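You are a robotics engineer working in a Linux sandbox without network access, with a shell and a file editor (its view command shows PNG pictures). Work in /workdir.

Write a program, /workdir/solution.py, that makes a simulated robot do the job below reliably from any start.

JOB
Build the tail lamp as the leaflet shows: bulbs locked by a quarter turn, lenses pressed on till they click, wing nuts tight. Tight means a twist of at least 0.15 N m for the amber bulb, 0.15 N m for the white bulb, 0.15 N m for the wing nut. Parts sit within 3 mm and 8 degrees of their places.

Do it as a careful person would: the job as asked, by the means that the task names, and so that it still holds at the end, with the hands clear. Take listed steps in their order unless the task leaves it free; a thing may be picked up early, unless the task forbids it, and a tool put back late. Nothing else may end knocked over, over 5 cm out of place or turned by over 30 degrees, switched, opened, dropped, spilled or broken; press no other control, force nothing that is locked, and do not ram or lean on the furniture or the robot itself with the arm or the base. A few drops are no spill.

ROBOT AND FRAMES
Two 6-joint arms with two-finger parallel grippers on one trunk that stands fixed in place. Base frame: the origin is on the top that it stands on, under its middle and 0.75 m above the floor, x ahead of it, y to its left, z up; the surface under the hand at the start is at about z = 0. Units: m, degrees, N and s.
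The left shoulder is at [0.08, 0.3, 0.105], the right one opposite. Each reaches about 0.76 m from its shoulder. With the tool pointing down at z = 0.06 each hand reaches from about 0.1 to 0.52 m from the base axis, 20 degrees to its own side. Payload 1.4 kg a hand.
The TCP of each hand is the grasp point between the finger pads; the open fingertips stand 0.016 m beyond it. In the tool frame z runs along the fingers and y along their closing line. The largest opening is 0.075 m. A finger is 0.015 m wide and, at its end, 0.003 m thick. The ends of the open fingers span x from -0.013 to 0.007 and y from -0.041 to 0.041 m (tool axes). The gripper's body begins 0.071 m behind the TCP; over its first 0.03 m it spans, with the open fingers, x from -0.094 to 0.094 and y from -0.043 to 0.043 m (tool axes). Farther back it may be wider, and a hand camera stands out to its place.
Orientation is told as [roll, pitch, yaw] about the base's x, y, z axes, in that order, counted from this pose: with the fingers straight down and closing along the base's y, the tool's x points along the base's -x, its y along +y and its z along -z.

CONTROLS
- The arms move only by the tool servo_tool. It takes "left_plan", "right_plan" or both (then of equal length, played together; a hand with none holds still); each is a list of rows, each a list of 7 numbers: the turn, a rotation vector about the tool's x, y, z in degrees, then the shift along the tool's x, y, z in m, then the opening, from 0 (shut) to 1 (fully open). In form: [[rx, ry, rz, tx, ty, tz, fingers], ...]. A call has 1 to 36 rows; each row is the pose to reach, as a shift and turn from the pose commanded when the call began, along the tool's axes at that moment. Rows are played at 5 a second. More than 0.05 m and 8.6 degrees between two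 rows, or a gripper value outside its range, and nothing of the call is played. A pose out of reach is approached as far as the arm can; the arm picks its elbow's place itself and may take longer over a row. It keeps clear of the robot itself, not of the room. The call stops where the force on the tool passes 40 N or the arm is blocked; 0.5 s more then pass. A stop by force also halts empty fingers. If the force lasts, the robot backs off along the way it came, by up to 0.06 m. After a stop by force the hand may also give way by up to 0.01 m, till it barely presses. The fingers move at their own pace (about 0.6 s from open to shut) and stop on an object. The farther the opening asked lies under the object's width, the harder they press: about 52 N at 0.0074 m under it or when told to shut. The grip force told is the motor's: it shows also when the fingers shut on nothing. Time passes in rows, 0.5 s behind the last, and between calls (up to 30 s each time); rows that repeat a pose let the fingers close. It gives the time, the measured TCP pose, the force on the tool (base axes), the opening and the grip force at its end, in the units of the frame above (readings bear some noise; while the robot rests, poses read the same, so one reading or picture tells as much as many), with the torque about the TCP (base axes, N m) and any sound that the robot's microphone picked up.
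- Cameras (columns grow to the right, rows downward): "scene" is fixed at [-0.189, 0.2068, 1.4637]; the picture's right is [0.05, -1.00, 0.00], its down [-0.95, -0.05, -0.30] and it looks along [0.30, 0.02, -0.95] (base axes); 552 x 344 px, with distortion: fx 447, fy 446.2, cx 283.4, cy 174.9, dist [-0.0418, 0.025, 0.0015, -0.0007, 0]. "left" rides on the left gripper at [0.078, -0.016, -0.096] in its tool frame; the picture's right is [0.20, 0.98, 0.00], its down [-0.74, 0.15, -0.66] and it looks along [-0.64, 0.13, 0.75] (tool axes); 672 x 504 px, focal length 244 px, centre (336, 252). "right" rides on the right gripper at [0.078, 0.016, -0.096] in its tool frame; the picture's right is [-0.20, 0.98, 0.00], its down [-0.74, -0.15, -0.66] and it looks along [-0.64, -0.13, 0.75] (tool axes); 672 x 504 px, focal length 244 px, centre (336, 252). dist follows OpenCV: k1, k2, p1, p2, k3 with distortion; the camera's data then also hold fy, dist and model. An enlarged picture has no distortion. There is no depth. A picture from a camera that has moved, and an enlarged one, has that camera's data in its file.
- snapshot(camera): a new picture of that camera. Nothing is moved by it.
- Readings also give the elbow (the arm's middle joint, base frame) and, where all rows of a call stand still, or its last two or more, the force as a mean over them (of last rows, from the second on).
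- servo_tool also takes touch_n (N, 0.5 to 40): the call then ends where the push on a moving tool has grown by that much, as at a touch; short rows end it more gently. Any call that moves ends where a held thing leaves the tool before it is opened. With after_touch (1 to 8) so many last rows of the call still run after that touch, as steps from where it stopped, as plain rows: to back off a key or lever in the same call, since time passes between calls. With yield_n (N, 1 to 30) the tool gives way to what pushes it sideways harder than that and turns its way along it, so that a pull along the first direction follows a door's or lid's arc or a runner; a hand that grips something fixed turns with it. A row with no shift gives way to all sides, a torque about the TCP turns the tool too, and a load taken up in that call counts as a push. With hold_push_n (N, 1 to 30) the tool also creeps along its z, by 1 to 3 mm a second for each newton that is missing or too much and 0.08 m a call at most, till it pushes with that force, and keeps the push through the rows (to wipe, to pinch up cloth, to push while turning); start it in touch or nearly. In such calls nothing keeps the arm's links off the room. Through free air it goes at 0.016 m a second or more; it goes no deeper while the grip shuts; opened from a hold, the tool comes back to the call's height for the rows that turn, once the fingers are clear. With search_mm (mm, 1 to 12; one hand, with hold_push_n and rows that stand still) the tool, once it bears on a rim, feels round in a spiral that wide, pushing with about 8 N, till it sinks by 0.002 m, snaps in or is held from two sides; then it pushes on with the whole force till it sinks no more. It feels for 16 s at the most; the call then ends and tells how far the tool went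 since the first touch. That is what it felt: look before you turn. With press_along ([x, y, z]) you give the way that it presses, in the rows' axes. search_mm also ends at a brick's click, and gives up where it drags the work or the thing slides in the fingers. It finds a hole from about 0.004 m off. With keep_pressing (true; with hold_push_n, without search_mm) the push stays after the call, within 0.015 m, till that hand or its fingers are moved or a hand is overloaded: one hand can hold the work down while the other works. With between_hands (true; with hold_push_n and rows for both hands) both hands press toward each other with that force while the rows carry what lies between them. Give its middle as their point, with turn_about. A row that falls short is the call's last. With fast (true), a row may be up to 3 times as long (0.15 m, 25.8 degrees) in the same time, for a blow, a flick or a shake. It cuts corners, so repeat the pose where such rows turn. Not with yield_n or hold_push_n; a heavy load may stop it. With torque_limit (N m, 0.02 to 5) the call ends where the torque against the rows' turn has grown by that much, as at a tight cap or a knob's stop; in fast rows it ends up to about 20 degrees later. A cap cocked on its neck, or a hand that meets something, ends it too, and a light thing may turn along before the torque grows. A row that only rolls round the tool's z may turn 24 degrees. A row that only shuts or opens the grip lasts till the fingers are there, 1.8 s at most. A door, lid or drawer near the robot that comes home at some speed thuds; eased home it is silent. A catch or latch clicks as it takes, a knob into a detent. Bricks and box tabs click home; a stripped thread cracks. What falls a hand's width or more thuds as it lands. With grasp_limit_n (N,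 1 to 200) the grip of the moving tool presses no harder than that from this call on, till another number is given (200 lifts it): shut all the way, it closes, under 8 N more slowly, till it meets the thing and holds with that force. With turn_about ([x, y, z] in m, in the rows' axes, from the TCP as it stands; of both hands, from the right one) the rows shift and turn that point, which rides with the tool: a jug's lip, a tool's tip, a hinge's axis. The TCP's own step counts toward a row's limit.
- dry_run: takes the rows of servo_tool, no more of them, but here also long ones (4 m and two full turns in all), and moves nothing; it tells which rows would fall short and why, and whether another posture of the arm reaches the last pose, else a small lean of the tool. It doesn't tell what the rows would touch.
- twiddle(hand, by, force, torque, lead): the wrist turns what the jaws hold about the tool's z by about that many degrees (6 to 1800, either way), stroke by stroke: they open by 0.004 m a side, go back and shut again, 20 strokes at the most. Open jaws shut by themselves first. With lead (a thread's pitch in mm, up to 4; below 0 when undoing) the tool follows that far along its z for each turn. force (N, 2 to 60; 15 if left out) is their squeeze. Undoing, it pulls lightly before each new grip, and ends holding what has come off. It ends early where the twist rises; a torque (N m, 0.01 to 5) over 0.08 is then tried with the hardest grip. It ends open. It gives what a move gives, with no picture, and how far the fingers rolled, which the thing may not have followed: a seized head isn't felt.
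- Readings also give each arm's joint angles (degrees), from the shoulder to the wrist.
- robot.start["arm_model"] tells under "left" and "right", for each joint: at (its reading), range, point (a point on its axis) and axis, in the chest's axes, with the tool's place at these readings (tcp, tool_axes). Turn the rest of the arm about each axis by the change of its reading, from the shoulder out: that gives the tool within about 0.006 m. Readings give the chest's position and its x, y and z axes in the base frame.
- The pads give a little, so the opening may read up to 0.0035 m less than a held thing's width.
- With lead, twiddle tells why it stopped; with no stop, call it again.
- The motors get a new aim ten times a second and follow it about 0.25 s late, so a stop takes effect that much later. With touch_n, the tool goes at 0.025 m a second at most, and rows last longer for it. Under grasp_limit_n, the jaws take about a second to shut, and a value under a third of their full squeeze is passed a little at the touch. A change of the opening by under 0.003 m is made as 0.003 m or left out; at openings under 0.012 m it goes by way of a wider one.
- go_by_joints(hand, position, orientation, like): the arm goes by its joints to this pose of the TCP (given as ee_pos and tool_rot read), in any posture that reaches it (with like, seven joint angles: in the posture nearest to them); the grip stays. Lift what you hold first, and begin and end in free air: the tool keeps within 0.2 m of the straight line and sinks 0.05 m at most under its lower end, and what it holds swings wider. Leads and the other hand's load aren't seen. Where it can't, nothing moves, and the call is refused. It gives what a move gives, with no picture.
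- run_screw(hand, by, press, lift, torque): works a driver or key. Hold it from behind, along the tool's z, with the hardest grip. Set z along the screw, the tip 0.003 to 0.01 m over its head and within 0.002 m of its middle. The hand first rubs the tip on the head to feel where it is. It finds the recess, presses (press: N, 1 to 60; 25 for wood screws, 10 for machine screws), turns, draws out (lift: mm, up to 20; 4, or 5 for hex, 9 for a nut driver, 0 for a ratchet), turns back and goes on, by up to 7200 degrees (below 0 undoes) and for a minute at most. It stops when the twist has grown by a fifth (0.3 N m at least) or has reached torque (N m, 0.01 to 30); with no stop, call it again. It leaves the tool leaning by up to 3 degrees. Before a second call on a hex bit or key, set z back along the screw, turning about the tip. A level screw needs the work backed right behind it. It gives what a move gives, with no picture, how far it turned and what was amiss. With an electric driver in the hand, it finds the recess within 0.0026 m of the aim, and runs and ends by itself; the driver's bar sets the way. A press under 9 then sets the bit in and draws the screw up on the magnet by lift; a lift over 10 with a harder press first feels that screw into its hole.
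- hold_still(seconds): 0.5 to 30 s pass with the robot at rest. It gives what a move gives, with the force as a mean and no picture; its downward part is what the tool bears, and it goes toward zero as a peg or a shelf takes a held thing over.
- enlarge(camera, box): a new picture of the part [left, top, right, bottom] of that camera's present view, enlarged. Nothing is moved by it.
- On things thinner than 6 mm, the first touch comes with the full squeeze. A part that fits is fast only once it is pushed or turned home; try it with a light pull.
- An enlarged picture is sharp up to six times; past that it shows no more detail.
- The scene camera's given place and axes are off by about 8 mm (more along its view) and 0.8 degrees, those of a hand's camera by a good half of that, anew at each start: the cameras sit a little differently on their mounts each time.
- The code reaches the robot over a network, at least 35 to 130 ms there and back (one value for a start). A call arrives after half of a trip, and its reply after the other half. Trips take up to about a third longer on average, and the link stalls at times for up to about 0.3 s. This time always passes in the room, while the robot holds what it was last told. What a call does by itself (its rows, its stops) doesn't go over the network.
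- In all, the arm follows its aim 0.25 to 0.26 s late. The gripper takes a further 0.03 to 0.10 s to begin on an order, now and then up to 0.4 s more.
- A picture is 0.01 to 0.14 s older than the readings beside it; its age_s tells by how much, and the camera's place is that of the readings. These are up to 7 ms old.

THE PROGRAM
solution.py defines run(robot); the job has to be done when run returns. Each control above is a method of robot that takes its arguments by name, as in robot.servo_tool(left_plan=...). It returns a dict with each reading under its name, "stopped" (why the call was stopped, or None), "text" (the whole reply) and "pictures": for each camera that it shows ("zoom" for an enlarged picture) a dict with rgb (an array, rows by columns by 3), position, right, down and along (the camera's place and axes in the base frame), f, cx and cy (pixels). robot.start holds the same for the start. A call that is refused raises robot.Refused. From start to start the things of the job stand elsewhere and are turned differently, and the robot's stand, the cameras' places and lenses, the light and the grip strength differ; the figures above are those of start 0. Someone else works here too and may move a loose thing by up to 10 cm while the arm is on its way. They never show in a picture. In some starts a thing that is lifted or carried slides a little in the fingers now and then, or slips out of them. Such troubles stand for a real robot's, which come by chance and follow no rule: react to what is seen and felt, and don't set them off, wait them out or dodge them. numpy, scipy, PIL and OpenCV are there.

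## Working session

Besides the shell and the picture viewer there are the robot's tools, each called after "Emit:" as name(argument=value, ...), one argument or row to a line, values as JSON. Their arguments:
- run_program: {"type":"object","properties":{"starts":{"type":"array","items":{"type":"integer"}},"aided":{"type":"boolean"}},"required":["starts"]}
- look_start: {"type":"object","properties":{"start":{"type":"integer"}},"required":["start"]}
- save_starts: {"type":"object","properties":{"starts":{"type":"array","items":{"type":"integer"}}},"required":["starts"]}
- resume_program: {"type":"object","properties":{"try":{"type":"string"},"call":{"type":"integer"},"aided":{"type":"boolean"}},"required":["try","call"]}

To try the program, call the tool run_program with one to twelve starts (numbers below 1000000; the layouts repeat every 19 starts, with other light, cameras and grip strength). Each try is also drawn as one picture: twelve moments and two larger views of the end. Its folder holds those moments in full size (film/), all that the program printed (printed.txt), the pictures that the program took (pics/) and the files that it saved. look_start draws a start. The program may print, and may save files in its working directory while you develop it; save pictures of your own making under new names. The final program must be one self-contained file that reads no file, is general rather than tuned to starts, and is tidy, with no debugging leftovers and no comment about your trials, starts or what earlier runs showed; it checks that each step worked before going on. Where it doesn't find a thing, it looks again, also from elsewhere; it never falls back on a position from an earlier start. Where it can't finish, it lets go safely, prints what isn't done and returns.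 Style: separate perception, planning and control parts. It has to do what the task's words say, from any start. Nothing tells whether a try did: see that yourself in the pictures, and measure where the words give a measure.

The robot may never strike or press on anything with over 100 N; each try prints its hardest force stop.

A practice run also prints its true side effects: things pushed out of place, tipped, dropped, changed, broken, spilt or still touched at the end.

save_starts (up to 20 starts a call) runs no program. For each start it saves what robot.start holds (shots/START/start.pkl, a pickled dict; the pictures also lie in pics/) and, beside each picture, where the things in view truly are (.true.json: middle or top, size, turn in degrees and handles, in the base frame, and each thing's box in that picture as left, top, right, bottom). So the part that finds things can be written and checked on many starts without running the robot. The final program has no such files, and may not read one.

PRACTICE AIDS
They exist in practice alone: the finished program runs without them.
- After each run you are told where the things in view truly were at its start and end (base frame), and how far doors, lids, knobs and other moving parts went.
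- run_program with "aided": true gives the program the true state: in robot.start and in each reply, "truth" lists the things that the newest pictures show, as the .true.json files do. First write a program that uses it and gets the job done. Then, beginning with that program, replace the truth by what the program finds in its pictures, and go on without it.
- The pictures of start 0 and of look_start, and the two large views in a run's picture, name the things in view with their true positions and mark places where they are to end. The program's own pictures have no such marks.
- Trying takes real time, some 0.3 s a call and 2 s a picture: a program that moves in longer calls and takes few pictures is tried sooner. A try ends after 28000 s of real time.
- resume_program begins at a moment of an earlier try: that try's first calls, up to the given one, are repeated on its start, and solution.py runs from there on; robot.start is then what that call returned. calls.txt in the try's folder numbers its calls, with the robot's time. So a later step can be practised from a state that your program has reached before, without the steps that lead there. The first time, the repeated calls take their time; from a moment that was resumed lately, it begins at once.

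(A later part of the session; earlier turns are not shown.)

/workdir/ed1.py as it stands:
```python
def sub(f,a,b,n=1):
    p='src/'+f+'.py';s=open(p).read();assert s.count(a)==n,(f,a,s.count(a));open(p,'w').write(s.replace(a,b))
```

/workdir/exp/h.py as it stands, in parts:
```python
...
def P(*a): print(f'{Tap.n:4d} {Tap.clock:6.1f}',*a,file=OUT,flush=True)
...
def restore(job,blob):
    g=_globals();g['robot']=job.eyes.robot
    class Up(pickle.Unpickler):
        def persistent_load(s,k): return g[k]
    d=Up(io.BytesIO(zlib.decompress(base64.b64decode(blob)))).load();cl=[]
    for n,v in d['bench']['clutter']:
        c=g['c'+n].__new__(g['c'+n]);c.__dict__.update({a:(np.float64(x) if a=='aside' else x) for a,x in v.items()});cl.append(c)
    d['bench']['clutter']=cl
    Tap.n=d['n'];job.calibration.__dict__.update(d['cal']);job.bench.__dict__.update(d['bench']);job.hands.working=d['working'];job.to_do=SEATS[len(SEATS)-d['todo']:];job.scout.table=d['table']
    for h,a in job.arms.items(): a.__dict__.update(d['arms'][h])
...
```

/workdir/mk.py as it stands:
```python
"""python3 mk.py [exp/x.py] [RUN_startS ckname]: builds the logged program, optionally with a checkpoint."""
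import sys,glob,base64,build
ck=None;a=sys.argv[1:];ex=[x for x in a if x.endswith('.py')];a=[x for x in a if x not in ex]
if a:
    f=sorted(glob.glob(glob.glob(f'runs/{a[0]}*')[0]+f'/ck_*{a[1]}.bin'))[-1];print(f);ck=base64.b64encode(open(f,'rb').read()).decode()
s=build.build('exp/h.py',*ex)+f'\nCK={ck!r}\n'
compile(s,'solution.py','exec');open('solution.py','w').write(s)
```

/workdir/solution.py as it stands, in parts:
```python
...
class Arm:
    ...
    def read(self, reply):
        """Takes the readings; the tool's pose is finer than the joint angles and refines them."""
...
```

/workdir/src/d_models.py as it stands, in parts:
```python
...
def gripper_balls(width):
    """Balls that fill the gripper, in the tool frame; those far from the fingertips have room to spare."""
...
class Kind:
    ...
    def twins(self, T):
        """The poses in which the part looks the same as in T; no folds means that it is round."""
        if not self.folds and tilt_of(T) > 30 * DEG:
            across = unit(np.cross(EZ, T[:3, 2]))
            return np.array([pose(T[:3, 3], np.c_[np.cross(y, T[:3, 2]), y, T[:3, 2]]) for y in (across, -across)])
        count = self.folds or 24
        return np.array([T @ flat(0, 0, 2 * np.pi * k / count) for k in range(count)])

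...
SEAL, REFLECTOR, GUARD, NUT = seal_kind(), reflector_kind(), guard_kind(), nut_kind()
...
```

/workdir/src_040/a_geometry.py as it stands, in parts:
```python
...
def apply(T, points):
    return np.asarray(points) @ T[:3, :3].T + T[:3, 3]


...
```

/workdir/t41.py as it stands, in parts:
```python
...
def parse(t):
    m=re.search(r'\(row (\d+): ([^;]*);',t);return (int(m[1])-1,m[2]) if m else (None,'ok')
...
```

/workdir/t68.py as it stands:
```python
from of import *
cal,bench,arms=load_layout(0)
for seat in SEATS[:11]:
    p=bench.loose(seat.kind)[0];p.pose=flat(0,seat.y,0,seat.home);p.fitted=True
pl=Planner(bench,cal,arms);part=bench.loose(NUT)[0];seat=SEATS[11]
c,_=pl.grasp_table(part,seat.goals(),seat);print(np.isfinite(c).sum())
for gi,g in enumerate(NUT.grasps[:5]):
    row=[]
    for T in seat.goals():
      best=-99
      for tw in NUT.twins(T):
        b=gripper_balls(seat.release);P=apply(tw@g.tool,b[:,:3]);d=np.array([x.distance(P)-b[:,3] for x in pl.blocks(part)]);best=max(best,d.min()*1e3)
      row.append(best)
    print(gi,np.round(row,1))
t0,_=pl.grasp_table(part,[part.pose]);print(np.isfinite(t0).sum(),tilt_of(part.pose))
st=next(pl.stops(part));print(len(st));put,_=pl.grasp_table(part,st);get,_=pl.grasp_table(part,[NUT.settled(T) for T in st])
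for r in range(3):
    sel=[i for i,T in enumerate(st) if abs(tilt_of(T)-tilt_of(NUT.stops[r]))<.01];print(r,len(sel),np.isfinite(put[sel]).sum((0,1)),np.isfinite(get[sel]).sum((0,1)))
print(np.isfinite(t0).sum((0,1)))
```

```bash
cd /workdir && cat > t69.py <<'E'
from of import *
for r,rest in enumerate(NUT.stops):
    print('stop',r)
    for gi,g in enumerate(NUT.grasps):
        row=[]
        for tw in NUT.twins(rest):
            T=tw@g.tool;b=gripper_balls(g.opening);P=apply(T,b[:,:3])
            row.append((round((P[:,2]-b[:,3]).min()*1e3,1),round(T[2,2],2)))
        if any(z<-.5 for _,z in row): print(' ',gi,[x for x in row if x[1]<-.5])
E
python3 t69.py | sed 's/np.float64//g'; diff <(sed -n '/^def nut_kind/,/^def leaflet/p' src_040/d_models.py) <(sed -n '/^def nut_kind/,/^def leaflet/p' src/d_models.py); cat t35.py of.py; python3 t68.py
```

```text
stop 0
  8 [((-1.9), (-0.81))]
  9 [((-1.9), (-0.81))]
  10 [((-1.5), (-0.87))]
  11 [((-1.5), (-0.87))]
  12 [((0.3), (-0.97))]
  13 [((0.3), (-0.97))]
  14 [((1.1), (-1.0))]
  15 [((1.1), (-1.0))]
  16 [((-0.2), (-0.94))]
  17 [((-0.2), (-0.94))]
stop 1
  0 [((3.1), (-1.0)), ((3.1), (-1.0))]
  1 [((2.3), (-0.97)), ((2.3), (-0.97))]
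  2 [((2.6), (-0.97)), ((2.6), (-0.97))]
  3 [((1.8), (-0.88)), ((1.8), (-0.88))]
  4 [((2.2), (-0.88)), ((2.2), (-0.88))]
  5 [((10.6), (-1.0)), ((10.6), (-1.0))]
  6 [((8.6), (-0.94)), ((8.6), (-0.94))]
  7 [((8.9), (-0.94)), ((8.9), (-0.94))]
  8 [((-9.5), (-0.59)), ((-9.5), (-0.59))]
  9 [((-17.2), (-0.59)), ((-17.2), (-0.59))]
stop 2
  0 [((-0.1), (-0.93)), ((-0.1), (-0.93))]
  1 [((-0.8), (-0.9)), ((-0.8), (-0.9))]
  2 [((-0.6), (-0.9)), ((-0.6), (-0.9))]
  3 [((-1.3), (-0.82)), ((-1.3), (-0.82))]
  4 [((-0.9), (-0.82)), ((-0.9), (-0.82))]
  5 [((10.0), (-0.93)), ((10.3), (-0.93))]
  6 [((8.4), (-0.74)), ((12.0), (-1.0))]
  7 [((12.0), (-1.0)), ((4.1), (-0.74))]
  8 [((9.5), (-0.85))]
  9 [((9.6), (-0.85))]
  10 [((9.3), (-0.79))]
  11 [((9.3), (-0.79))]
  12 [((-6.7), (-0.6))]
  13 [((-15.0), (-0.6))]
9,13c9,14
<     grasps = [pinch((0, 0, 0.007), 0.004, 0, lean, 0.013, 0.026) for lean in (0, 15, -15, 28, -28)]
<     # On its side a nut may have one wing tip on the table, so there the fingertips go almost as low.
<     depths = {0: 2.5, 20: 2.5, -20: 2.5, 54: 4.0, -54: 3.2, 60: 4.2, -60: 3.5, 75: 4.8, -75: 4.5, 90: 5.5, -90: 5.5,
<               110: 4.1, -110: 4.6}
<     grasps += [pinch((0, 0, 0.013), depth * MM, 90, lean, 0.032, 0.046, fitting=False) for lean, depth in depths.items()]
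---
>     grasps = [pinch((0, 0, 0.007), 0.004 - abs(lean) / 2e4, 0, lean, 0.013, 0.026) for lean in (0, 15, -15, 28, -28)]
>     # On its side a nut may have one wing tip on the table, so the lowest corner of the pads goes there.
>     tips = {0: (2.5, 0), 20: (2.5, 0), -20: (2.5, 0), 54: (4.0, 3.5), -54: (4.0, -2.2), 60: (4.2, 3.5), -60: (4.2, -2.2),
>             75: (4.5, 2.4), -75: (4.5, -0.9), 90: (5.5, 0.9), -90: (5.5, 0.9), 110: (4.3, -1.5), -110: (4.3, 2.9)}
>     grasps += [pinch((0, 0, 0.013), depth * MM, 90, lean, 0.032, 0.043, aside=aside * MM, fitting=False)
>                for lean, (depth, aside) in tips.items()]
from of import *
import os
def simulate(cal,bench,arms):
    pl=Planner(bench,cal,arms);out=[];bad=[]
    for seat in SEATS:
        o='';done=[]
        for k in range(8):
            m=pl.next_move(seat,done,[]);e='no way '+seat.kind.name
            if m is None:
                part=bench.loose(seat.kind)[0];bad.append((str(e),np.round(part.middle*1e3).tolist(),round(yaw_of(part.pose)/DEG)));o+='XXX';break
            done.append(m);part=m.part;o+=('' if part.kind is seat.kind else '['+part.kind.name+']')+m.arm.side[0]
            lw=Space(m.arm,pl.blocks(),m.grasp.opening if isinstance(m,Hop) else 0).leeway(m.arm.joints_for(np.array([m.start,shifted(m.start,EZ*.035)]+([m.target@m.grasp.tool] if isinstance(m,Hop) else [])))).min()*1e3
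            if isinstance(m,Shove): o+=f'SHOVE({lw:.0f}) ';part.pose=shifted(part.pose,m.way*.8);continue
            o+=f"{[x is m.grasp for x in part.kind.grasps].index(True)}"+(f'({lw:.0f})' if lw<25 else '')+('_' if part.kind is NUT and tilt_of(m.target)>1 else '')+' '
            if m.final: break
            part.pose=part.kind.settled(m.target)
        else: bad.append(('loop',seat.kind.name));part=bench.loose(seat.kind)[0]
        part.pose=flat(0,seat.y,0,seat.home);part.fitted=True
        if part.kind.turning_grasps and not os.environ.get('NS'):
            try: a,w=pl.stroke(part,(180 if part.kind is NUT else 120)*DEG);o+=f'<{a.side[0]}{len(w)*7.5-7.5:.0f}>'
            except Trouble as e: o+='<XXX>';bad.append((str(e),))
        out.append(o.strip())
    return out,bad
if __name__=='__main__':
  for s in map(int,sys.argv[1:]) if sys.argv[1:] else ALL:
    t=time.time();out,bad=simulate(*load_layout(s))
    print(s%19,round(time.time()-t),'|'.join(out));[print('      ',b) for b in bad];sys.stdout.flush()
"""offline job from a recorded survey"""
from sv import *
class NoRobot: start=None
def blank_arm(cal,side,reading,aim=None,width=.075):
    a=Arm.__new__(Arm);a.side,a.calibration,a.reading,a.aim,a.width,a.opening,a.load,a.correction=side,cal,reading,reading if aim is None else aim,width,width,None,np.eye(4);return a
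def offline(s):
    d=survey(s);cal=Calibration(FEET);cal.fingertips=d['tips'];cal.solve();bench=Bench();eyes=Eyes(None,bench,cal);scout=Scout(bench,cal,eyes)
    shots=[Shot(blank_arm(cal,v['side'],v['reading'],v['aim'],v['width']),blank_arm(cal,SIDES[1-SIDES.index(v['side'])],v['other']),mkview(cal,v)) for v in d['views']]
    return d,cal,bench,scout,shots
KN={k.name:k for k in STOCK+[LAMP]}
def save_layout(s,cal,bench): pickle.dump(dict(cal=cal.__dict__,things=[(t.kind.name,t.pose) for t in bench.things],top=bench.top,clutter=[(type(c).__name__,c.__dict__) for c in bench.clutter]),open(f'/workdir/tmp/lay{s}.pkl','wb'))
def load_layout(s):
    d=pickle.load(open(f'/workdir/tmp/lay{s}.pkl','rb'));cal=Calibration(FEET);cal.__dict__.update(d['cal']);bench=Bench();bench.things+=[Thing(KN[n],T) for n,T in d['things'][1:]];bench.top=d['top']
    for n,v in d['clutter']:
        c=globals()[n].__new__(globals()[n]);c.__dict__.update(v);bench.clutter.append(c)
    arms={k:blank_arm(cal,k,perch(0,.17,.195,15*DEG)) for k in SIDES};return cal,bench,arms
def plot(cal,bench,c=.003,extra=()):
    xs,ys=np.arange(.45,-.42,-c),np.arange(.62,-.8,-c);im=np.full((len(xs),len(ys),3),235,np.uint8)
    def lay(blocks,z,col):
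        P=np.stack(np.broadcast_arrays(xs[:,None],ys[None],z),-1)
        if blocks: im[np.min([b.distance(P) for b in blocks],0)<.0015]=col
    for z,col in((.01,(190,190,255)),(.04,(130,130,255)),(.1,(70,70,200)),(.5,(0,0,90))): lay(bench.clutter,z,col)
    lay(cal.fixed_blocks(),.005,(0,0,0))
    for t in bench.things:
        for so in t.kind.looks(t.pose):
            if so.radius:
                p=apply(t.pose,so.points);cv2.fillConvexPoly(im,np.round(cv2.convexHull(np.c_[(.62-p[:,1])/c,(.45-p[:,0])/c].astype(np.float32))).astype(np.int32),[int(v*.85) for v in list(COLOURS.values())[so.material]])
    for p in extra: cv2.circle(im,(int((.62-p[1])/c),int((.45-p[0])/c)),2,(255,0,255),-1)
    return im
29
0 [-1.4 -0.3  1.3  3.8  7.3  7.9  7.9  7.9  7.3  3.8  1.3 -0.3]
1 [-1.5 -1.5 -2.7 -3.5 -1.2  1.4  5.7  1.4 -1.2 -3.5 -2.7 -1.5]
2 [-2.3  1.6  6.6  8.   8.   8.   8.   8.   8.   8.   6.6  1.6]
3 [-1.6  1.9  1.8  2.7  4.7  7.4  8.   7.4  4.7  2.7  1.8  1.9]
4 [-0.3  6.3  8.1  8.1  8.1  8.1  8.1  8.1  8.1  8.1  8.1  6.3]
0 1.5707963267948966
120
0 60 [ 0  0  0  0  0  0  0  0  0  0  0  0  0  0 63 62  0  0] [ 0  0  0  0  0  0  0  0  0  0  0  0  0  0 63 62  0  0]
1 30 [50 58 44 52 30 50 56 35  0  0  0  0  0  0  0  0  0  0] [50 58 44 52 30 50 56 35  0  0  0  0  0  0  0  0  0  0]
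2 30 [ 0  0  0  0  0 35 60 29 34 11 31  9  0  0  0  0  0  0] [50 58 44 52 30 50 56 35  0  0  0  0  0  0  0  0  0  0]
[0 0 0 0 0 0 0 0 0 0 0 0 0 0 0 0 0 0]
```

```bash
cd /workdir && cat src/g_eyes.py src/i_scout.py; cat exp/h.py; cat exp/n3.py; cat t58.py
```

```text
# ======================================================================================
# Perception: measuring with the hand cameras
# ======================================================================================

class Eyes:
    """Takes pictures and measures the housing and the parts in them."""

    SIZE, FOCAL = np.array([672, 504]), 244.0
    GOOD = 0.45

    def __init__(self, robot, bench, calibration):
        self.robot, self.bench, self.calibration = robot, bench, calibration

    def view(self, arm, around=None, reach=0.06):
        """A picture; with a point to look at, an enlarged one of what lies within reach of it."""
        mount = self.calibration.mount(arm.side)
        camera = arm.tool @ mount
        local = None if around is None else apply(inv(camera), around)
        if local is None or local[2] < reach:
            picture = self.robot.snapshot(camera=arm.side)["pictures"][arm.side]
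        else:
            half = np.clip(reach / local[2] * self.FOCAL * 4 / 3, 57, self.SIZE[0] / 2) * np.array([1, 0.75])
            centre = np.clip(local[:2] / local[2] * self.FOCAL + self.SIZE / 2, half, self.SIZE - half)
            box = np.round(np.r_[centre - half, centre + half]).astype(int).tolist()
            picture = self.robot.enlarge(camera=arm.side, box=box)["pictures"]["zoom"]
        return View(picture, camera, [(inv(mount) @ T, solids) for T, solids in gripper_scene(arm.width)])

    def close_up(self, arm, part, margin=0.005):
        return self.view(arm, part.middle, max(0.04, 1.1 * part.kind.reach + margin))

    def scene(self, arm, *without):
        if arm.load:
            arm.load.part.pose = arm.tool @ arm.load.pose
        return self.bench.scene(*without)

    def measure_fingertips(self, arm):
        """Finds the camera's mount from the outline of the open fingers."""
        view = self.view(arm, apply(arm.tool, EZ * 0.004), 0.045)
        view.gripper = []
        tool = arm.tool
        fingers = [Solid(apply(T, solid.points), "finger", solid.traced)
                   for T, solids in gripper_scene(arm.width) for solid in solids]
        fit = fit_outline([view], tool, fingers, self.scene(arm), freedom(0.3 * DEG, 4 * MM), view.pose[:3, 3])
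        if fit.score > self.GOOD:
            turn = np.kron(np.eye(2), tool[:3, :3])
            self.calibration.add_fingertips(arm.side, inv(fit.pose) @ view.pose, turn.T @ fit.information @ turn)
        return fit

    def correct(self, arm, view, camera, information):
        """Takes in a measured camera pose: the calibration learns from it and the rest is corrected."""
        view.pose = camera
        self.calibration.add_sighting(arm.side, arm.reading, arm.aim, camera, information)
        arm.correction = camera @ inv(self.calibration.camera(arm.side, arm.reading, arm.aim)[0])

    def anchor(self, arm, view, least=GOOD):
        """Measures the camera against the housing."""
        housing, steps = self.bench.housing, 1.3 * self.calibration.doubt(arm.side, arm.reading, arm.aim)
        fit = fit_outline([view], housing.pose, HOUSING, self.scene(arm, housing), steps, view.pose[:3, 3])
        if fit.score > least and fit.count * fit.score > 50:
            self.correct(arm, view, inv(fit.pose) @ view.pose, fit.information)
            return fit
        return None

    def fit_part(self, arm, view, part, T, steps, **options):
        return fit_outline([view], T, part.kind.looks(T), self.scene(arm, part), steps, apply(T, part.kind.middle),
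                           **options)

    def measure(self, arm, view, part, shift, turn, least=GOOD):
        """Measures a part at rest near where it is thought to be, and tells whether it fits there.

        Its height and tilt tell about the camera, though a nut is too small to tell much.
        On its side a nut may have rolled, which makes no difference to its grasps.
        """
        middle = part.middle
        to_part = lever(middle - view.pose[:3, 3])
        doubt = 1.3 * norm(to_part @ self.calibration.doubt(arm.side, arm.reading, arm.aim))
        lying, own = tilt_of(part.pose) > 30 * DEG, np.eye(6)[:, 2:5]
        height = doubt[5] / (4 if part.kind is NUT else 1)
        steps = freedom((*doubt[:2], turn * (lying or part.kind.folds > 0)), (shift, shift, height))
        if lying and part.kind is NUT:
            own = np.c_[own, np.r_[part.pose[:3, 2], 0, 0, 0]]
            steps = np.c_[steps, 11 * DEG * own[:, 3]]
        fit = self.fit_part(arm, view, part, part.pose, steps)
        if fit.score > least:
            seen, part.pose = (nudged(pose(middle), ways @ ways.T @ fit.step) @ pose(-middle) @ part.pose
                               for ways in (own, own[:, :3]))
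            shared = fit.information @ own
            known = fit.information - shared @ np.linalg.solve(own.T @ shared + np.eye(own.shape[1]), shared.T)
            self.correct(arm, view, seen @ inv(fit.pose) @ view.pose, to_part.T @ known @ to_part / 2)
        return fit.score > least

    def try_every_way(self, arm, view, part):
        """Lays a part in the rest and heading that fit best round where its bulk seems to be."""
        kind, steps = part.kind, freedom((0, 0, 10 * DEG), (4 * MM, 4 * MM, 1.5 * MM))
        bulk = np.average(kind.balls[:, :3], 0, kind.balls[:, 3] ** 3)
        guesses = [shifted(T, (apply(part.pose, bulk) - apply(T, bulk)) * (1, 1, 0))
                   for rest in kind.rests for T in kind.headings(rest, 20 * DEG)]
        fit, guess = max(((self.fit_part(arm, view, part, T, steps), T) for T in guesses), key=lambda pair: pair[0].evidence)
        if fit.score > self.GOOD:
            part.pose = shifted(fit.pose, EZ * (guess - fit.pose)[2, 3])

    def measure_load(self, arm):
        """Measures how the part sits in the fingers: first near where it was gripped, then as if it had slid.

        A nut that is held by its hub may have spun, which makes no difference to how it is set on.
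        """
        load, tool, kind = arm.load, arm.tool, arm.load.part.kind
        middle, gripped = apply(tool @ load.pose, kind.middle), tool @ load.gripped
        view, askew = self.view(arm, middle, max(0.04, 1.2 * kind.reach)), (0.4 + (not kind.folds)) * DEG
        spins = kind is NUT and load.grasp.fitting

        def fit_within(turn, shift, slide):
            steps = np.c_[freedom((askew, turn, askew), (shift, 0.3 * MM, shift), tool[:3, :3]),
                          np.r_[0, 0, 0, EZ * slide], np.r_[gripped[:3, 2] * 10 * DEG * spins, 0, 0, 0]]
            fit = self.fit_part(arm, view, load.part, gripped, steps)
            fit.pose = fit.pose @ flat(0, 0, -yaw_of(inv(gripped) @ fit.pose) * spins)
            return fit

        near, far = fit_within(0.7 * DEG, 0.6 * MM, 0.1 * MM), fit_within(4 * DEG, 1.5 * MM, 3 * MM)
        across_view = norm(np.cross(far.step[3:], unit(middle - view.pose[:3, 3])))
        plain = near.score < self.GOOD or across_view > MM or tilt_of(inv(gripped) @ far.pose) > 2 * DEG
        if plain and far.score > max(near.score + 0.15, self.GOOD):
            load.pose = load.gripped = inv(tool) @ far.pose
        elif near.score > self.GOOD:
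            load.pose = inv(tool) @ near.pose

    def measure_heading(self, arm, part):
        """Measures how a part on its stud is turned; gives by how much that differs from what was thought."""
        steps = freedom((0, 0, 9 * DEG), (0.7 * MM, 0.7 * MM, MM))
        fit = self.fit_part(arm, self.close_up(arm, part), part, part.pose, steps)
        turn = fit.step[2] * (fit.score > self.GOOD)
        part.pose = part.pose @ flat(0, 0, turn)
        return turn

    def inspect(self, arm, part, doubt):
        """The pose of a part in the housing that is within some doubt of where it is thought; None if it is not seen."""
        self.anchor(arm, self.view(arm, np.array((0, 0.6 * part.middle[1], FLOOR)), 0.13))
        view, turn = self.close_up(arm, part), doubt / max(part.kind.reach, 0.025)
        steps, headings = freedom((turn, turn, turn * bool(part.kind.folds)), doubt), [0]
        if part.kind is NUT:
            steps, headings = freedom((0, 0, 8 * DEG), (0.7 * MM, 0.7 * MM, doubt)), range(0, 180, 15)
        fit = max((self.fit_part(arm, view, part, part.pose @ flat(0, 0, yaw * DEG), steps) for yaw in headings),
                  key=lambda fit: fit.evidence)
        return fit.pose if fit.score > self.GOOD else None


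# ======================================================================================
# Perception: what stands on the table
# ======================================================================================

# The plainest things are looked for first, since what is found no longer misleads the search for the rest.
STOCK = [GUARD, HOLDER, SEAL_REST, SEAL, LEAFLET, AMBER_LENS, RED_LENS, WHITE_LENS, REFLECTOR, REFLECTOR, REFLECTOR,
         AMBER_BULB, WHITE_BULB, WHITE_BULB, NUT, NUT]


@dataclass(eq=False)
class Shot:
    """A wide picture, and the two arms as they stood."""
    arm: object
    other: object
    view: View


class Scout:
    """Finds the housing, the other things and the unknown clutter in wide pictures, and finds things again."""

    FINE, COARSE = 0.003, 0.006
    GONE, FOUND, SURE = 0.35, 0.55, 0.75
    CLEAR, BARE = 0.6, 0.45

    def __init__(self, bench, calibration, eyes):
        self.bench, self.calibration, self.eyes = bench, calibration, eyes
        self.table, self.decoys = {}, []

    def shoot(self, arm, other):
        return Shot(copy.copy(arm), copy.copy(other), self.eyes.view(arm))

    def aim(self, shots):
        for shot in shots:
            shot.view.pose = self.calibration.camera(shot.arm.side, shot.arm.reading, shot.arm.aim)[0]

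    def sight(self, shot):
        blocks = self.calibration.fixed_blocks() + arm_blocks(shot.other) + arm_blocks(shot.arm)[:1]
        return Sight(shot.view, self.table[shot.arm.side], [(np.eye(4), [piece.solid() for piece in blocks])])

    def surroundings(self):
        return apply(self.calibration.base, [(-0.1, -0.85, 0), (0.85, -0.85, 0), (0.85, 0.85, 0), (-0.1, 0.85, 0)])[:, :2]

    def top_near(self, point, reach):
        corners = cv2.intersectConvexConvex(np.float32(self.bench.top), np.float32(square(point, reach)))[1]
        return square(point, reach) if corners is None or len(corners) < 3 else corners[:, 0].astype(float)

    def find_housing(self, shots):
        """Sets the world's frame on the housing, with its cable toward -y; tells whether it was found."""
        self.calibration.start_from(np.eye(4))
        self.aim(shots)
        self.table = {side: table_shade([shot.view for shot in shots if shot.arm.side == side]) for side in SIDES}
        sights, guesses = [self.sight(shot) for shot in shots], []
        top = Chart(sights, [], self.surroundings(), self.COARSE).table_top()
        for _ in range(3):
            guesses.append(Chart(sights, [(T, HOUSING) for T in guesses], top, self.COARSE).find(LAMP)[1])
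        for guess in guesses:
            if self.calibrate(shots, inv(guess)):
                chart = Chart(sights, [], square((0, 0), 0.005), self.FINE, 0.2)
                as_it_is, turned = (chart.match(CABLE, np.eye(4), [yaw])[0] for yaw in (0, np.pi))
                return as_it_is >= turned or self.calibrate(shots, flat(0, 0, np.pi) @ self.calibration.base)
        return False

    def calibrate(self, shots, base):
        """Measures the housing in each shot, the clearest first; tells whether enough of them showed it."""
        self.calibration.start_from(base)
        left = list(shots)
        for least in (self.SURE, self.SURE, self.FOUND):
            self.aim(left)
            shown = [(len(Outline(shot.view, np.eye(4), HOUSING, [], 5).points), shot) for shot in left]
            for count, shot in sorted(shown, key=lambda entry: -entry[0]):
                self.aim([shot])
                if count > 60 and self.eyes.anchor(copy.copy(shot.arm), shot.view, least):
                    left.remove(shot)
        self.aim(shots)
        return len(shots) - len(left) >= 4

    def confirm(self, sights, thing):
        """Fits a thing in the sights that show it best and moves it there; gives how well it fits."""
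        kind, middle, solids, scene = thing.kind, thing.middle, thing.kind.looks(thing.pose), self.bench.scene(thing)
        merits = np.array([sight.merit(thing.pose, solids, scene) for sight in sights])
        shift = 3.5 * MM + kind.reach / 60
        steps = freedom((0, 0, min(0.008 / kind.reach, kind.period(thing.pose))), (shift, shift, 0))
        fits = [fit_outline([sights[index].view], thing.pose, solids, scene, steps, middle)
                for index in np.argsort(-merits)[:4] if merits[index] > 0]
        good = [fit for fit in fits if fit.score > self.FOUND]
        if good:
            step = np.average([fit.step for fit in good], 0, [(fit.count * fit.score) ** 2 for fit in good])
            thing.pose = nudged(pose(middle), step) @ pose(-middle) @ thing.pose
        scores = sorted(fit.score * min(1, fit.count / 12) for fit in fits)[-2:]
        return np.mean(scores) if scores else 0.0

    def credible(self, sights, thing):
        """Whether a find lies on the table; a part also has bare table round it, and is no known decoy."""
        if cv2.pointPolygonTest(np.float32(self.bench.top), thing.middle[:2].tolist(), False) < 0:
            return False
        if not thing.kind.grasps:
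            return True
        solids, scene = thing.kind.solids, self.bench.scene()
        best = max(sights, key=lambda sight: sight.merit(thing.pose, solids, scene))
        return (best.bare_round(thing.pose, solids, scene, 4) > self.BARE
                and not any(decoy.kind is thing.kind and norm(decoy.middle - thing.middle) < 0.02 for decoy in self.decoys))

    def look_for(self, kind, sights, corners):
        """Adds the best further thing of a kind that the sights show between the corners, if there is one."""
        cell, tried = self.COARSE if kind is LEAFLET else self.FINE, []
        while len(tried) < 6 and not (tried and tried[-1][0] > self.SURE):
            scene = self.bench.scene() + [(thing.pose, kind.looks(thing.pose)) for _, thing in tried]
            match, T = Chart(sights, scene, corners, cell, min(kind.reach, 0.1)).find(kind)
            if match < 0.1:
                break
            thing = Thing(kind, T)
            tried.append((self.confirm(sights, thing) * self.credible(sights, thing), thing))
        score, thing = max(tried, key=lambda entry: entry[0], default=(0, None))
        if score < (self.SURE if kind is LEAFLET else self.FOUND):
            return None
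        self.bench.things.append(thing)
        return thing

    def find_again(self, part, shots):
        """Replaces a part by one that the shots show near its place; tells whether they do."""
        self.bench.things.remove(part)
        found = self.look_for(part.kind, [self.sight(shot) for shot in shots], self.top_near(part.middle, 0.22))
        if not found:
            self.bench.things.append(part)
        return bool(found)

    def review(self, shot, point):
        """Measures the things round a point anew, and gives the parts that seem to be gone."""
        self.eyes.anchor(shot.arm, shot.view, self.SURE)
        sight, gone = self.sight(shot), []
        for thing in self.bench.things[1:]:
            near = not thing.fitted and thing.kind is not LEAFLET and norm(thing.middle - point) < 0.22
            if near and sight.merit(thing.pose, thing.kind.looks(thing.pose), self.bench.scene(thing)) > 10:
                if self.confirm([sight], thing) < self.GONE and thing.kind.grasps:
                    gone.append(thing)
        return gone

    def make_out(self, arm, part):
        """Measures a roughly known part in a close-up; tells whether that shows it, and not something else."""
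        eyes, view, turn = self.eyes, self.eyes.close_up(arm, part, 0.012), 0.003 / part.kind.reach
        if not eyes.measure(arm, view, part, 3 * MM, turn, self.CLEAR):
            eyes.try_every_way(arm, view, part)
            if not eyes.measure(arm, view, part, 2 * MM, turn):
                return False
        sight = Sight(view, self.table[arm.side], [])
        return sight.bare_round(part.pose, part.kind.solids, self.bench.scene(part), 8) > self.BARE

    def missing(self):
        left = list(STOCK)
        for thing in self.bench.things:
            if thing.kind in left:
                left.remove(thing.kind)
        return left

    def take_stock(self, shots):
        """Finds anew all that stands round the housing, and keeps the rest of what is not bare table as clutter."""
        sights, known = [self.sight(shot) for shot in shots], self.bench.things
        self.bench.things = [thing for thing in known if thing is self.bench.housing or thing.fitted]
        self.bench.top = Chart(sights, self.bench.scene(), self.surroundings(), self.COARSE).table_top()
        for kind in [LEAFLET] + STOCK:
            if kind in self.missing():
                self.look_for(kind, sights, self.bench.top if kind.grasps else self.top_near((0, 0), 0.36))
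        self.bench.clutter = self.patches(Chart(sights, self.bench.scene(), self.bench.top, self.FINE, 0.05)) + self.walls()

    def patches(self, chart):
        places = np.dstack([chart.low + chart.cell * np.indices(chart.shape).transpose(1, 2, 0), np.zeros(chart.shape)])
        known = [piece.placed(thing.pose) for thing in self.bench.things for piece in thing.kind.blocks]
        cells = np.min([piece.distance(places) for piece in known + self.calibration.fixed_blocks()], 0) > 0.02
        found = [Patch(chart.within == 0, chart.low, chart.cell, 0.05)]
        for seen_at, height in ((0.006, 0.025), (0.03, 0.06), (0.06, 0.1), (0.1, 0.27)):
            cells &= (chart.layer(seen_at)[1:].sum(0) > 0.7) & (chart.within > 0)
            cells = cv2.morphologyEx(cells.astype(np.uint8), cv2.MORPH_OPEN, np.ones((3, 3), np.uint8)) > 0
            if cells.any():
                found.append(Patch(cells, chart.low, chart.cell, height))
        return found

    def walls(self):
        """Beyond the long far edges of the table there may be a wall."""
        found = []
        for a, b in zip(self.bench.top, np.roll(self.bench.top, -1, 0)):
            edge = flat(*(a + b) / 2, np.arctan2(a[0] - b[0], b[1] - a[1]))
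            if norm(b - a) > 0.3 and edge[:3, 0] @ self.calibration.base[:3, 0] > 0.5:
                found.append(block(0.2, 1.5, 0, 1.0, 0.21).placed(edge))
        return found
import pickle,time,io,base64,zlib,traceback,re
np.set_printoptions(precision=2,suppress=True,linewidth=200)
K6=np.array([57.3]*3+[1e3]*3)
OUT=open('out.txt','w')
ALLK={k.name:k for k in STOCK+[LAMP]}
class Tap:
    n=0;clock=0;last=None;use={};truth=[]
    def __init__(s,robot): s.r=robot;s.start=robot.start;s.Refused=robot.Refused
    def __getattr__(s,name):
        f=getattr(s.r,name)
        def call(**kw):
            Tap.n+=1;t=time.time()
            try: r=f(**kw)
            except s.Refused as e: P('   << REFUSED',name,str(e)[:300]);raise
            u=Tap.use.setdefault(name,[0,0,0]);u[0]+=1;u[1]+=time.time()-t;u[2]+=min(30,r.get('clock',Tap.clock)-Tap.clock);Tap.clock=r.get('clock',Tap.clock);Tap.last=r
            if 'truth' in r and name in('snapshot','enlarge'): Tap.truth=r['truth']
            extra=[l for l in r.get('text','').split('\n') if name not in('snapshot','enlarge') and l.strip() and ('out of reach' in l or not re.match(r'\s*(left|right|chest|clock|truth)',l))]
            if extra or r.get('stopped'): P('   <<',name,' | '.join(extra)[:300])
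            return r
        return call
def P(*a): print(f'{Tap.n:4d} {Tap.clock:6.1f}',*a,file=OUT,flush=True)
def D6(T,G=np.eye(4)): return difference(T,G)*K6
def _globals():
    g={}
    for k in ALLK.values():
        g['k'+k.name]=k
        for i,gr in enumerate(k.grasps): g[f'g{k.name}{i}']=gr
    for c in(Calibration,Arm,Bench,Thing,Load,Block,Solid,Grasp,Patch): g['c'+c.__name__]=c
    return g
def dump(job,name):
    ids={id(v):k for k,v in _globals().items()};ids[id(job.eyes.robot)]='robot'
    class Pk(pickle.Pickler):
        def persistent_id(s,o): return ids.get(id(o))
    b=io.BytesIO();Pk(b).dump(dict(n=Tap.n,cal=job.calibration.__dict__,bench={k:([(type(c).__name__,{a:(np.float16(x) if a=='aside' else x) for a,x in c.__dict__.items()}) for c in v] if k=='clutter' else v) for k,v in job.bench.__dict__.items()},arms={h:{k:v for k,v in a.__dict__.items() if k!='calibration'} for h,a in job.arms.items()},working=job.hands.working,todo=len(job.to_do),table=job.scout.table))
    open(f'ck_{Tap.n:04d}_{name}.bin','wb').write(zlib.compress(b.getvalue()));import resource;P('CHECKPOINT',name,'rss',resource.getrusage(0).ru_maxrss//1024)
def restore(job,blob):
    g=_globals();g['robot']=job.eyes.robot
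    class Up(pickle.Unpickler):
        def persistent_load(s,k): return g[k]
    d=Up(io.BytesIO(zlib.decompress(base64.b64decode(blob)))).load();cl=[]
    for n,v in d['bench']['clutter']:
        c=g['c'+n].__new__(g['c'+n]);c.__dict__.update({a:(np.float64(x) if a=='aside' else x) for a,x in v.items()});cl.append(c)
    d['bench']['clutter']=cl
    Tap.n=d['n'];job.calibration.__dict__.update(d['cal']);job.bench.__dict__.update(d['bench']);job.hands.working=d['working'];job.to_do=SEATS[len(SEATS)-d['todo']:];job.scout.table=d['table']
    for h,a in job.arms.items(): a.__dict__.update(d['arms'][h])
REC=[]
def skey(so):
    if so is PALM: return 'PALM'
    for k,f in FINGERS.items():
        if so is f: return f'FINGERS[{k}]'
    for n,k in ALLK.items():
        if so is k.solids: return f'ALLK[{n!r}].solids'
        if so is k.standing_solids: return f'ALLK[{n!r}].standing_solids'
    return '[]'
_fit=fit_outline;DRAW=[False]
def fit_outline(views,T,solids,scene,steps,pivot=None,reaches=None,**kw):
    f=_fit(views,T,solids,scene,steps,pivot,reaches,**kw)
    if DRAW[0]:
        name=next((k.name.replace(' ','_') for k in ALLK.values() if solids is k.solids or solids is k.standing_solids),'other')
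        v=views[0];P('     fit',name,f.count,round(f.score,2),f.step*K6)
        REC.append(dict(n=Tap.n,name=name,cam=v.pose.copy(),f=v.focal,c=v.centre,grip=[(a,skey(b)) for a,b in v.gripper],T=T,solids=skey(solids),scene=[(a,skey(b)) for a,b in scene],steps=steps,pivot=pivot,out=f.pose,score=f.score))
        cv2.imwrite(f'r{Tap.n:04d}.jpg',v.rgb.astype(np.uint8)[...,::-1],[1,94])
    return f
def state(arm,tag=''):
    P('  ST',tag,arm.side[0],'tcp',np.round(arm.tool[:3,3]*1e3,1),'w',round(arm.width*1e3,1),'slack',np.round(arm.slack/DEG,1),'F',arm.force,'T',arm.torque,*(['load',np.round(D6(arm.tool@arm.load.pose),1),'raw',round((chain(arm.reading)[0]@arm.load.pose)[2,3]*1e3,1),'rawtcp',round(chain(arm.reading)[0][2,3]*1e3,1)] if arm.load else []))
def brief(x):
    if isinstance(x,Arm): return x.side
    if isinstance(x,(Thing,Seat)): return x.kind.name+(str(np.round(x.middle*1e3).astype(int)) if isinstance(x,Thing) else f' y{x.y}')
    if isinstance(x,Kind): return x.name
    if isinstance(x,Hop): return f'HOP {brief(x.part)} {x.arm.side} g{[g is x.grasp for g in x.part.kind.grasps].index(True)} final={x.final} cost {x.cost:.1f} to {np.round(D6(x.target))} q {np.round(x.arm.joints_for(x.start)/DEG)}'
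    if isinstance(x,Shove): return f'SHOVE {brief(x.part)} {x.arm.side} {np.round(x.way*1e3)} q {np.round(x.arm.joints_for(x.start)/DEG)}'
    if isinstance(x,(bool,np.bool_,str,int)) or x is None: return str(x)
    if isinstance(x,(float,np.floating)): return f'{x:.4g}'
    if isinstance(x,np.ndarray) and x.shape==(6,): return str(x*K6)
    if isinstance(x,np.ndarray) and x.shape==(4,4): return str(np.round(D6(x),1))
    if isinstance(x,(tuple,list)) and len(x)<5: return '('+' '.join(map(brief,x))+')'
    return '.'
def trace(cls,*names,st=False,pre=False):
    for name in names:
        def wrap_(f,name=name):
            def g(*a,**k):
                if pre: P('>>',name,*map(brief,a[1:]))
                try: r=f(*a,**k)
                except Trouble as e: P('  !!',name,e);raise
                if not pre or r is not None: P('  ',name,*(map(brief,a[1:]) if not pre and name!='next_move' else ()),'->',brief(r))
                if st: state(a[0] if isinstance(a[0],Arm) else a[1] if isinstance(a[1],Arm) else a[1].arm,name)
                return r
            return g
        setattr(cls,name,wrap_(getattr(cls,name)))
trace(Job,'fill','examine','search','search_everywhere','perform','fasten','reconsider','recover',pre=True);trace(Planner,'next_move');trace(Scout,'review','look_for','find_housing');trace(Eyes,'inspect','measure_heading')
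trace(Hands,'close_on','come_down','put_down','sink','push','back_off','shove',st=True);trace(Arm,'settle');trace(Fitter,'line_up','goes_in','resists',st=True);trace(Fitter,'stroke','press_till_snap','gauge','press_seal','press_lens')
_fill=Job.fill
def fill(job,seat):
    DRAW[0]=True;dump(job,f'seat{len(SEATS)-len(job.to_do)}');_fill(job,seat)
Job.fill=fill
_ts=Scout.take_stock
def take_stock(s,shots):
    d=DRAW[0];DRAW[0]=False;_ts(s,shots);DRAW[0]=d
Scout.take_stock=take_stock
_Job=Job;_run=run
def experiment(job):
    if not CK: job.survey()
    job.assemble();print('BUILT')
def run(robot):
    job=Job(Tap(robot));t0=time.time();c0=time.process_time()
    try:
        if CK: restore(job,CK)
        experiment(job)
    except Trouble as e: P('STOPPED',e);print('STOPPED',e,len(job.to_do))
    except Exception: P(traceback.format_exc());print(traceback.format_exc()[-120:])
    try: job.withdraw()
    except Exception: P(traceback.format_exc())
    import resource;P('END rss',resource.getrusage(0).ru_maxrss//1024,'real',round(time.time()-t0),'cpu',round(time.process_time()-c0),{k:np.round(v).tolist() for k,v in Tap.use.items()});pickle.dump(REC,open('rec.pkl','wb'))
def experiment(job):
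    job.survey();DRAW[0]=True;job.to_do=SEATS[11:]
    st=NUT.stops;seat=SEATS[11];pl=job.planner;failed=[];rng=np.random.default_rng(int(abs(job.calibration.base[0,3])*1e6))
    for k in range(12):
        try:
            nuts=job.bench.loose(NUT)
            if not nuts: job.search_everywhere(NUT);continue
            part=nuts[0]
            for it in range(3):
                if part not in job.bench.things: break
                if tilt_of(part.pose)<.5 or k==0:
                    NUT.stops=st[:1];m=pl.route(part,None,failed)
                else:
                    cs=[g.cost for g in NUT.grasps];r=np.random.default_rng(k)
                    for g in NUT.grasps: g.cost=r.uniform(0,3)
                    NUT.stops=st[2:];m=pl.route(part,None,failed)
                    if m is None: NUT.stops=st[:1];m=pl.route(part,None,failed)
                    for g,c in zip(NUT.grasps,cs): g.cost=c
                NUT.stops=st
                if m is None: m=pl.shove(part)
                if m is None: raise Trouble('none')
                if it and m.arm is last:
                    job.perform(m,seat);break
                last=m.arm;job.examine(m)
        except Trouble as e:
            NUT.stops=st;failed.append(m)
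            try: job.recover(seat)
            except Trouble: pass
    print('DONE')
import glob,re,sys,numpy as np
f=lambda s,k:np.array(re.search(k+r' \[([^\]]*)\]',s)[1].split(),float)
rows=[]
for d in sum([sorted(glob.glob(f'runs/{r}_start*')) for r in sys.argv[1:]],[]):
    L=open(d+'/out.txt').read().split('\n')
    for i,l in enumerate(L):
        if '>> perform HOP wing nut' in l and 'final=False' in l:
            g=int(re.search(r' g(\d+)',l)[1]);r=dict(id=d[5:8]+' '+d[14:]+' '+l.split()[0],g=g,res='?',fit='',w=0,tcp=0,sink='',goal=0,mid=0,lf='')
            for x in L[i+1:i+40]:
                if 'fit wing' in x and not r['fit']: r['fit']=' '.join(x.split()[4:])
                elif 'fit wing' in x: r['lf']+=' '+x.split()[5]
                if 'ST sink' in x and not r['w']: r['sink']='F%.1f sl%.1f'%(f(x,'F')[2],f(x,'slack')[1])
                if ' come_down' in x and 'ST' not in x and '->' in x:
                    a=re.findall(r'\[([^\]]*)\]',x);r['goal']=np.array(a[1].split(),float);r['mid']=np.array(a[0].split(),float)
                if 'ST come_down' in x: r['tcp']=f(x,'tcp')
                if 'ST close_on' in x: r['w']=float(re.search(r' w (\S+)',x)[1]);r['tcp2']=f(x,'tcp')
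                if '!! perform' in x: r['res']=x.split('perform')[1][:45];break
                if ' put_down' in x and '->' in x: r['res']='ok';break
            if np.ndim(r['tcp']): rows.append(r)
for r in sorted(rows,key=lambda r:r['g']):
    print(r['id'],'g%d'%r['g'],'z %.1f plan %.1f'%(r['tcp'][2],r['goal'][5]),r['sink'],'w',r['w'],'mv',np.round(r['tcp2']-r['tcp'],1) if r['w'] else '',re.sub(' +',' ',r['fit']),'|',r['lf'],r['res'].replace('stopped in ','').replace('(left hand): the held thing','').replace('(right hand): the held thing',''))
```

```bash
cd /workdir && cat > e8.py <<'E'
from ed1 import sub
sub('d_models','''    tips = {0: (2.5, 0), 20: (2.5, 0), -20: (2.5, 0), 54: (4.0, 3.5), -54: (4.0, -2.2), 60: (4.2, 3.5), -60: (4.2, -2.2),
            75: (4.5, 2.4), -75: (4.5, -0.9), 90: (5.5, 0.9), -90: (5.5, 0.9), 110: (4.3, -1.5), -110: (4.3, 2.9)}''',
'''    tips = {0: (2.5, 0), 20: (2.5, 0), -20: (2.5, 0), 54: (4.0, -2.2), -54: (4.0, 3.5), 60: (4.2, -2.2), -60: (4.2, 3.5),
            75: (4.5, -0.9), -75: (4.5, 2.4), 90: (5.5, 0.9), -90: (5.5, 0.9), 110: (4.3, 2.9), -110: (4.3, -1.5)}''')
E
python3 e8.py; python3 t69.py | sed 's/np.float64//g' | head -32; python3 t68.py | tail -6
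```

```text
stop 0
  8 [((1.4), (-0.81))]
  9 [((1.4), (-0.81))]
  10 [((1.4), (-0.87))]
  11 [((1.3), (-0.87))]
  12 [((1.2), (-0.97))]
  13 [((1.2), (-0.97))]
  14 [((1.1), (-1.0))]
  15 [((1.1), (-1.0))]
  16 [((1.3), (-0.94))]
  17 [((1.3), (-0.94))]
stop 1
  0 [((3.1), (-1.0)), ((3.1), (-1.0))]
  1 [((2.3), (-0.97)), ((2.3), (-0.97))]
  2 [((2.6), (-0.97)), ((2.6), (-0.97))]
  3 [((1.8), (-0.88)), ((1.8), (-0.88))]
  4 [((2.2), (-0.88)), ((2.2), (-0.88))]
  5 [((10.6), (-1.0)), ((10.6), (-1.0))]
  6 [((8.6), (-0.94)), ((8.6), (-0.94))]
  7 [((8.9), (-0.94)), ((8.9), (-0.94))]
  8 [((-14.1), (-0.59)), ((-14.1), (-0.59))]
  9 [((-21.8), (-0.59)), ((-21.8), (-0.59))]
stop 2
  0 [((-0.1), (-0.93)), ((-0.1), (-0.93))]
  1 [((-0.8), (-0.9)), ((-0.8), (-0.9))]
  2 [((-0.6), (-0.9)), ((-0.6), (-0.9))]
  3 [((-1.3), (-0.82)), ((-1.3), (-0.82))]
  4 [((-0.9), (-0.82)), ((-0.9), (-0.82))]
  5 [((10.0), (-0.93)), ((10.3), (-0.93))]
  6 [((8.4), (-0.74)), ((12.0), (-1.0))]
  7 [((12.0), (-1.0)), ((4.1), (-0.74))]
  8 [((6.5), (-0.85))]
3 1.5707963267948966
120
0 60 [ 0  0  0  0  0  0  0  0 28 52 32 58 61 69 63 62 68 54] [ 0  0  0  0  0  0  0  0 28 52 32 58 61 69 63 62 68 54]
1 30 [50 58 44 52 30 50 56 35  0  0  0  0  0  0  0  0  0  0] [50 58 44 52 30 50 56 35  0  0  0  0  0  0  0  0  0  0]
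2 30 [ 0  0  0  0  0 35 60 29 33  9 30  9  0  0  0  0  0  0] [50 58 44 52 30 50 56 35  0  0  0  0  0  0  0  0  0  0]
[0 0 0 0 0 0 0 0 0 1 0 1 0 1 0 0 0 0]
```

```bash
cd /workdir && (NS=1 timeout 550 python3 t35.py 0 20 2 22 23 24 6 26 27 > tmp/t35a.txt 2>&1 &) ; NS=1 timeout 550 python3 t35.py 9 29 30 12 13 33 34 35 36 > tmp/t35b.txt 2>&1; sleep 5; cat tmp/t35a.txt tmp/t35b.txt
```

```text
0 15 l1|l0|l0|l0|l10|l8|l8|l1|l1|l0|l1|l11(24) l0|r9(18) l0
1 23 l5|l1|r0(25)|l1|l1|l9|l8|rSHOVE(27) rSHOVE(43) r2(23) l1|r1|r1|r1|r10 l0|rSHOVE(21) r13(15)_ l10(22) r0
2 28 [guard]r1 l5|l0|l1|l1|l10|l11|l38 l7|[guard]r0 rSHOVE(27) r1(15)|r1|r1|r1|r10(18) l0|l9 r0
3 18 l4|l0|l0|l1|l10|l9|l10|l1|r0 l1|l1|r1 l1|l9 l0|l9 l1
4 18 l4|l0|l0|l0(24)|l9|l1|l8|l1|r1|r1|r3 l1|r9 l0|l16_ r8 l1
5 19 l1|l0|l0|l1|l9|l11|l10|l1(23)|r0 l1|r1|r1 l1|l9(21) l0|l15_ l9 l1
6 29 l0|r0|r1|l1(18)|l15 r7|l10(12)|l32(12) r11(21)|r1|r7 l1|r1|r1|r11(10) r0|r15_ r9 r0
7 18 l5|l0|l0|l2(17)|l10(17)|l9|l10|l2(15)|r1|l1|r1 l1|r9 l0|l9 l1
8 29 l5|l0|r1|l1|lSHOVE(19) l9(18)|l12|l31 l7|r1(21)|r1|r1|r1|l9(21) l3|r15_ l8(23) r0
9 32 l1|l0|l0|l1|l81 l11|l13 r9|l38 l7|lSHOVE(19) l2(14)|l1|l0|l1|l10 l0|lSHOVE(31) l12_ r8 l0
10 27 r1|r1|r0(22)|l1 r0|l13 r7|r9|l13 r7|r4(20) r1|r1|r1|r1|l11 l0|r12_ r10(17) r0
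11 21 l5|l0|l0|l1|l66(19) l7|l11|l11|r0 l1|r1|r1|r3 l1(18)|r10 l0|r9 r0
12 29 l5|l0|l0|l1(16)|l0|l10|lSHOVE(125) l12|r3 l1|r1|r1|r3 l1|r14_ r8(25) l0|l15_ l9 l1
13 22 r1|r0|r0|l1 r0|l10|l9|l10|r1|r1|r0|r1|r14_ l10 r0|r16(14)_ l10 r0
14 26 l5|l0|r0|l1|r16 r9|l1|l10|r4 l1|r1|r1|r1|r14_ r10(18) l0|l13_ r10(17) r0
15 32 l5|l1|l1(22)|l1|l13 r7|l13 r7|lSHOVE(106) l6|[white lens]r0 rSHOVE(20) rSHOVE(25) r2(15) l1|r1|r1|r3 l1|r9(18) l0|r11 r0
16 27 r1|r1|r0|r1|l34 r7|l10|l13 r7|r1|r1|r0(14)|r1|r16_ l10 r1|r15_ l10 r0
17 19 l5|l1|r0|l1|l9|l8|l13 l9|r1|r1|r1|r1|l3|r9 r3
```

```bash
cd /workdir && sed -i 's/last=m.arm;job.examine(m)/last=m.arm;job.examine(m.part,m.arm,m)/' exp/n3.py && python3 mk.py exp/n3.py && python3 -c "import ast;ast.parse(open('solution.py').read())" && cat sm.py | head -40
```

```text
"""python3 sm.py RUN [starts]: one-line-per-seat summary of troubles"""
import sys,glob,re
for d in sorted(glob.glob(f'runs/{sys.argv[1]}_start*'),key=lambda d:int(d.split('start')[1])):
    s=int(d.split('start')[1])
    if sys.argv[2:] and str(s) not in sys.argv[2:]: continue
    try: L=open(d+'/out.txt').read().split('\n')
    except OSError: print(s,'no log');continue
    out=[];last=None;seat='survey';pecks=0;shown=None
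    def add(t):
        global shown
        out.append((f'[{seat}] ' if shown!=seat else '')+t);shown=seat
    for l in L:
        w=l.split()
        if len(w)<3 or not w[0].isdigit(): continue
        n=w[0];t=' '.join(w[2:])
        if 'CHECKPOINT' in l: seat=w[3][4:]+'@'+n
        elif '!!' in l:
            m=' '.join(w[4:])
            if (n,m)!=last: add(f'{n}:{w[3]}:{m[:60]}')
            last=(n,m)
        elif '<<' in l and 'torque grew' not in l and 'heard: snap' not in l and 'snap' not in l: add(f'{n}<<{t[3:110]}')
        elif 'goes_in' in l and '-> False' in l: add(f'{n}peck')
        elif t.startswith('>> search'): add(f'{n}{t[3:22]}')
        elif t.startswith('>> perform SHOVE'): add(f'{n}shove')
        elif t.startswith('press_lens'): add(f'{n}{t[:10]}{t[-7:]}')
        elif t.startswith('inspect') and t.endswith('None'): add(f'{n}unseen')
        elif w[2]=='STOPPED': add(t[:90])
        elif w[2]=='END': out.append(f'END {n} {w[1]}s rss{w[4]} real{w[6]}')
    print(f'{s}(L{s%19})',' '.join(out)[:1500])
```

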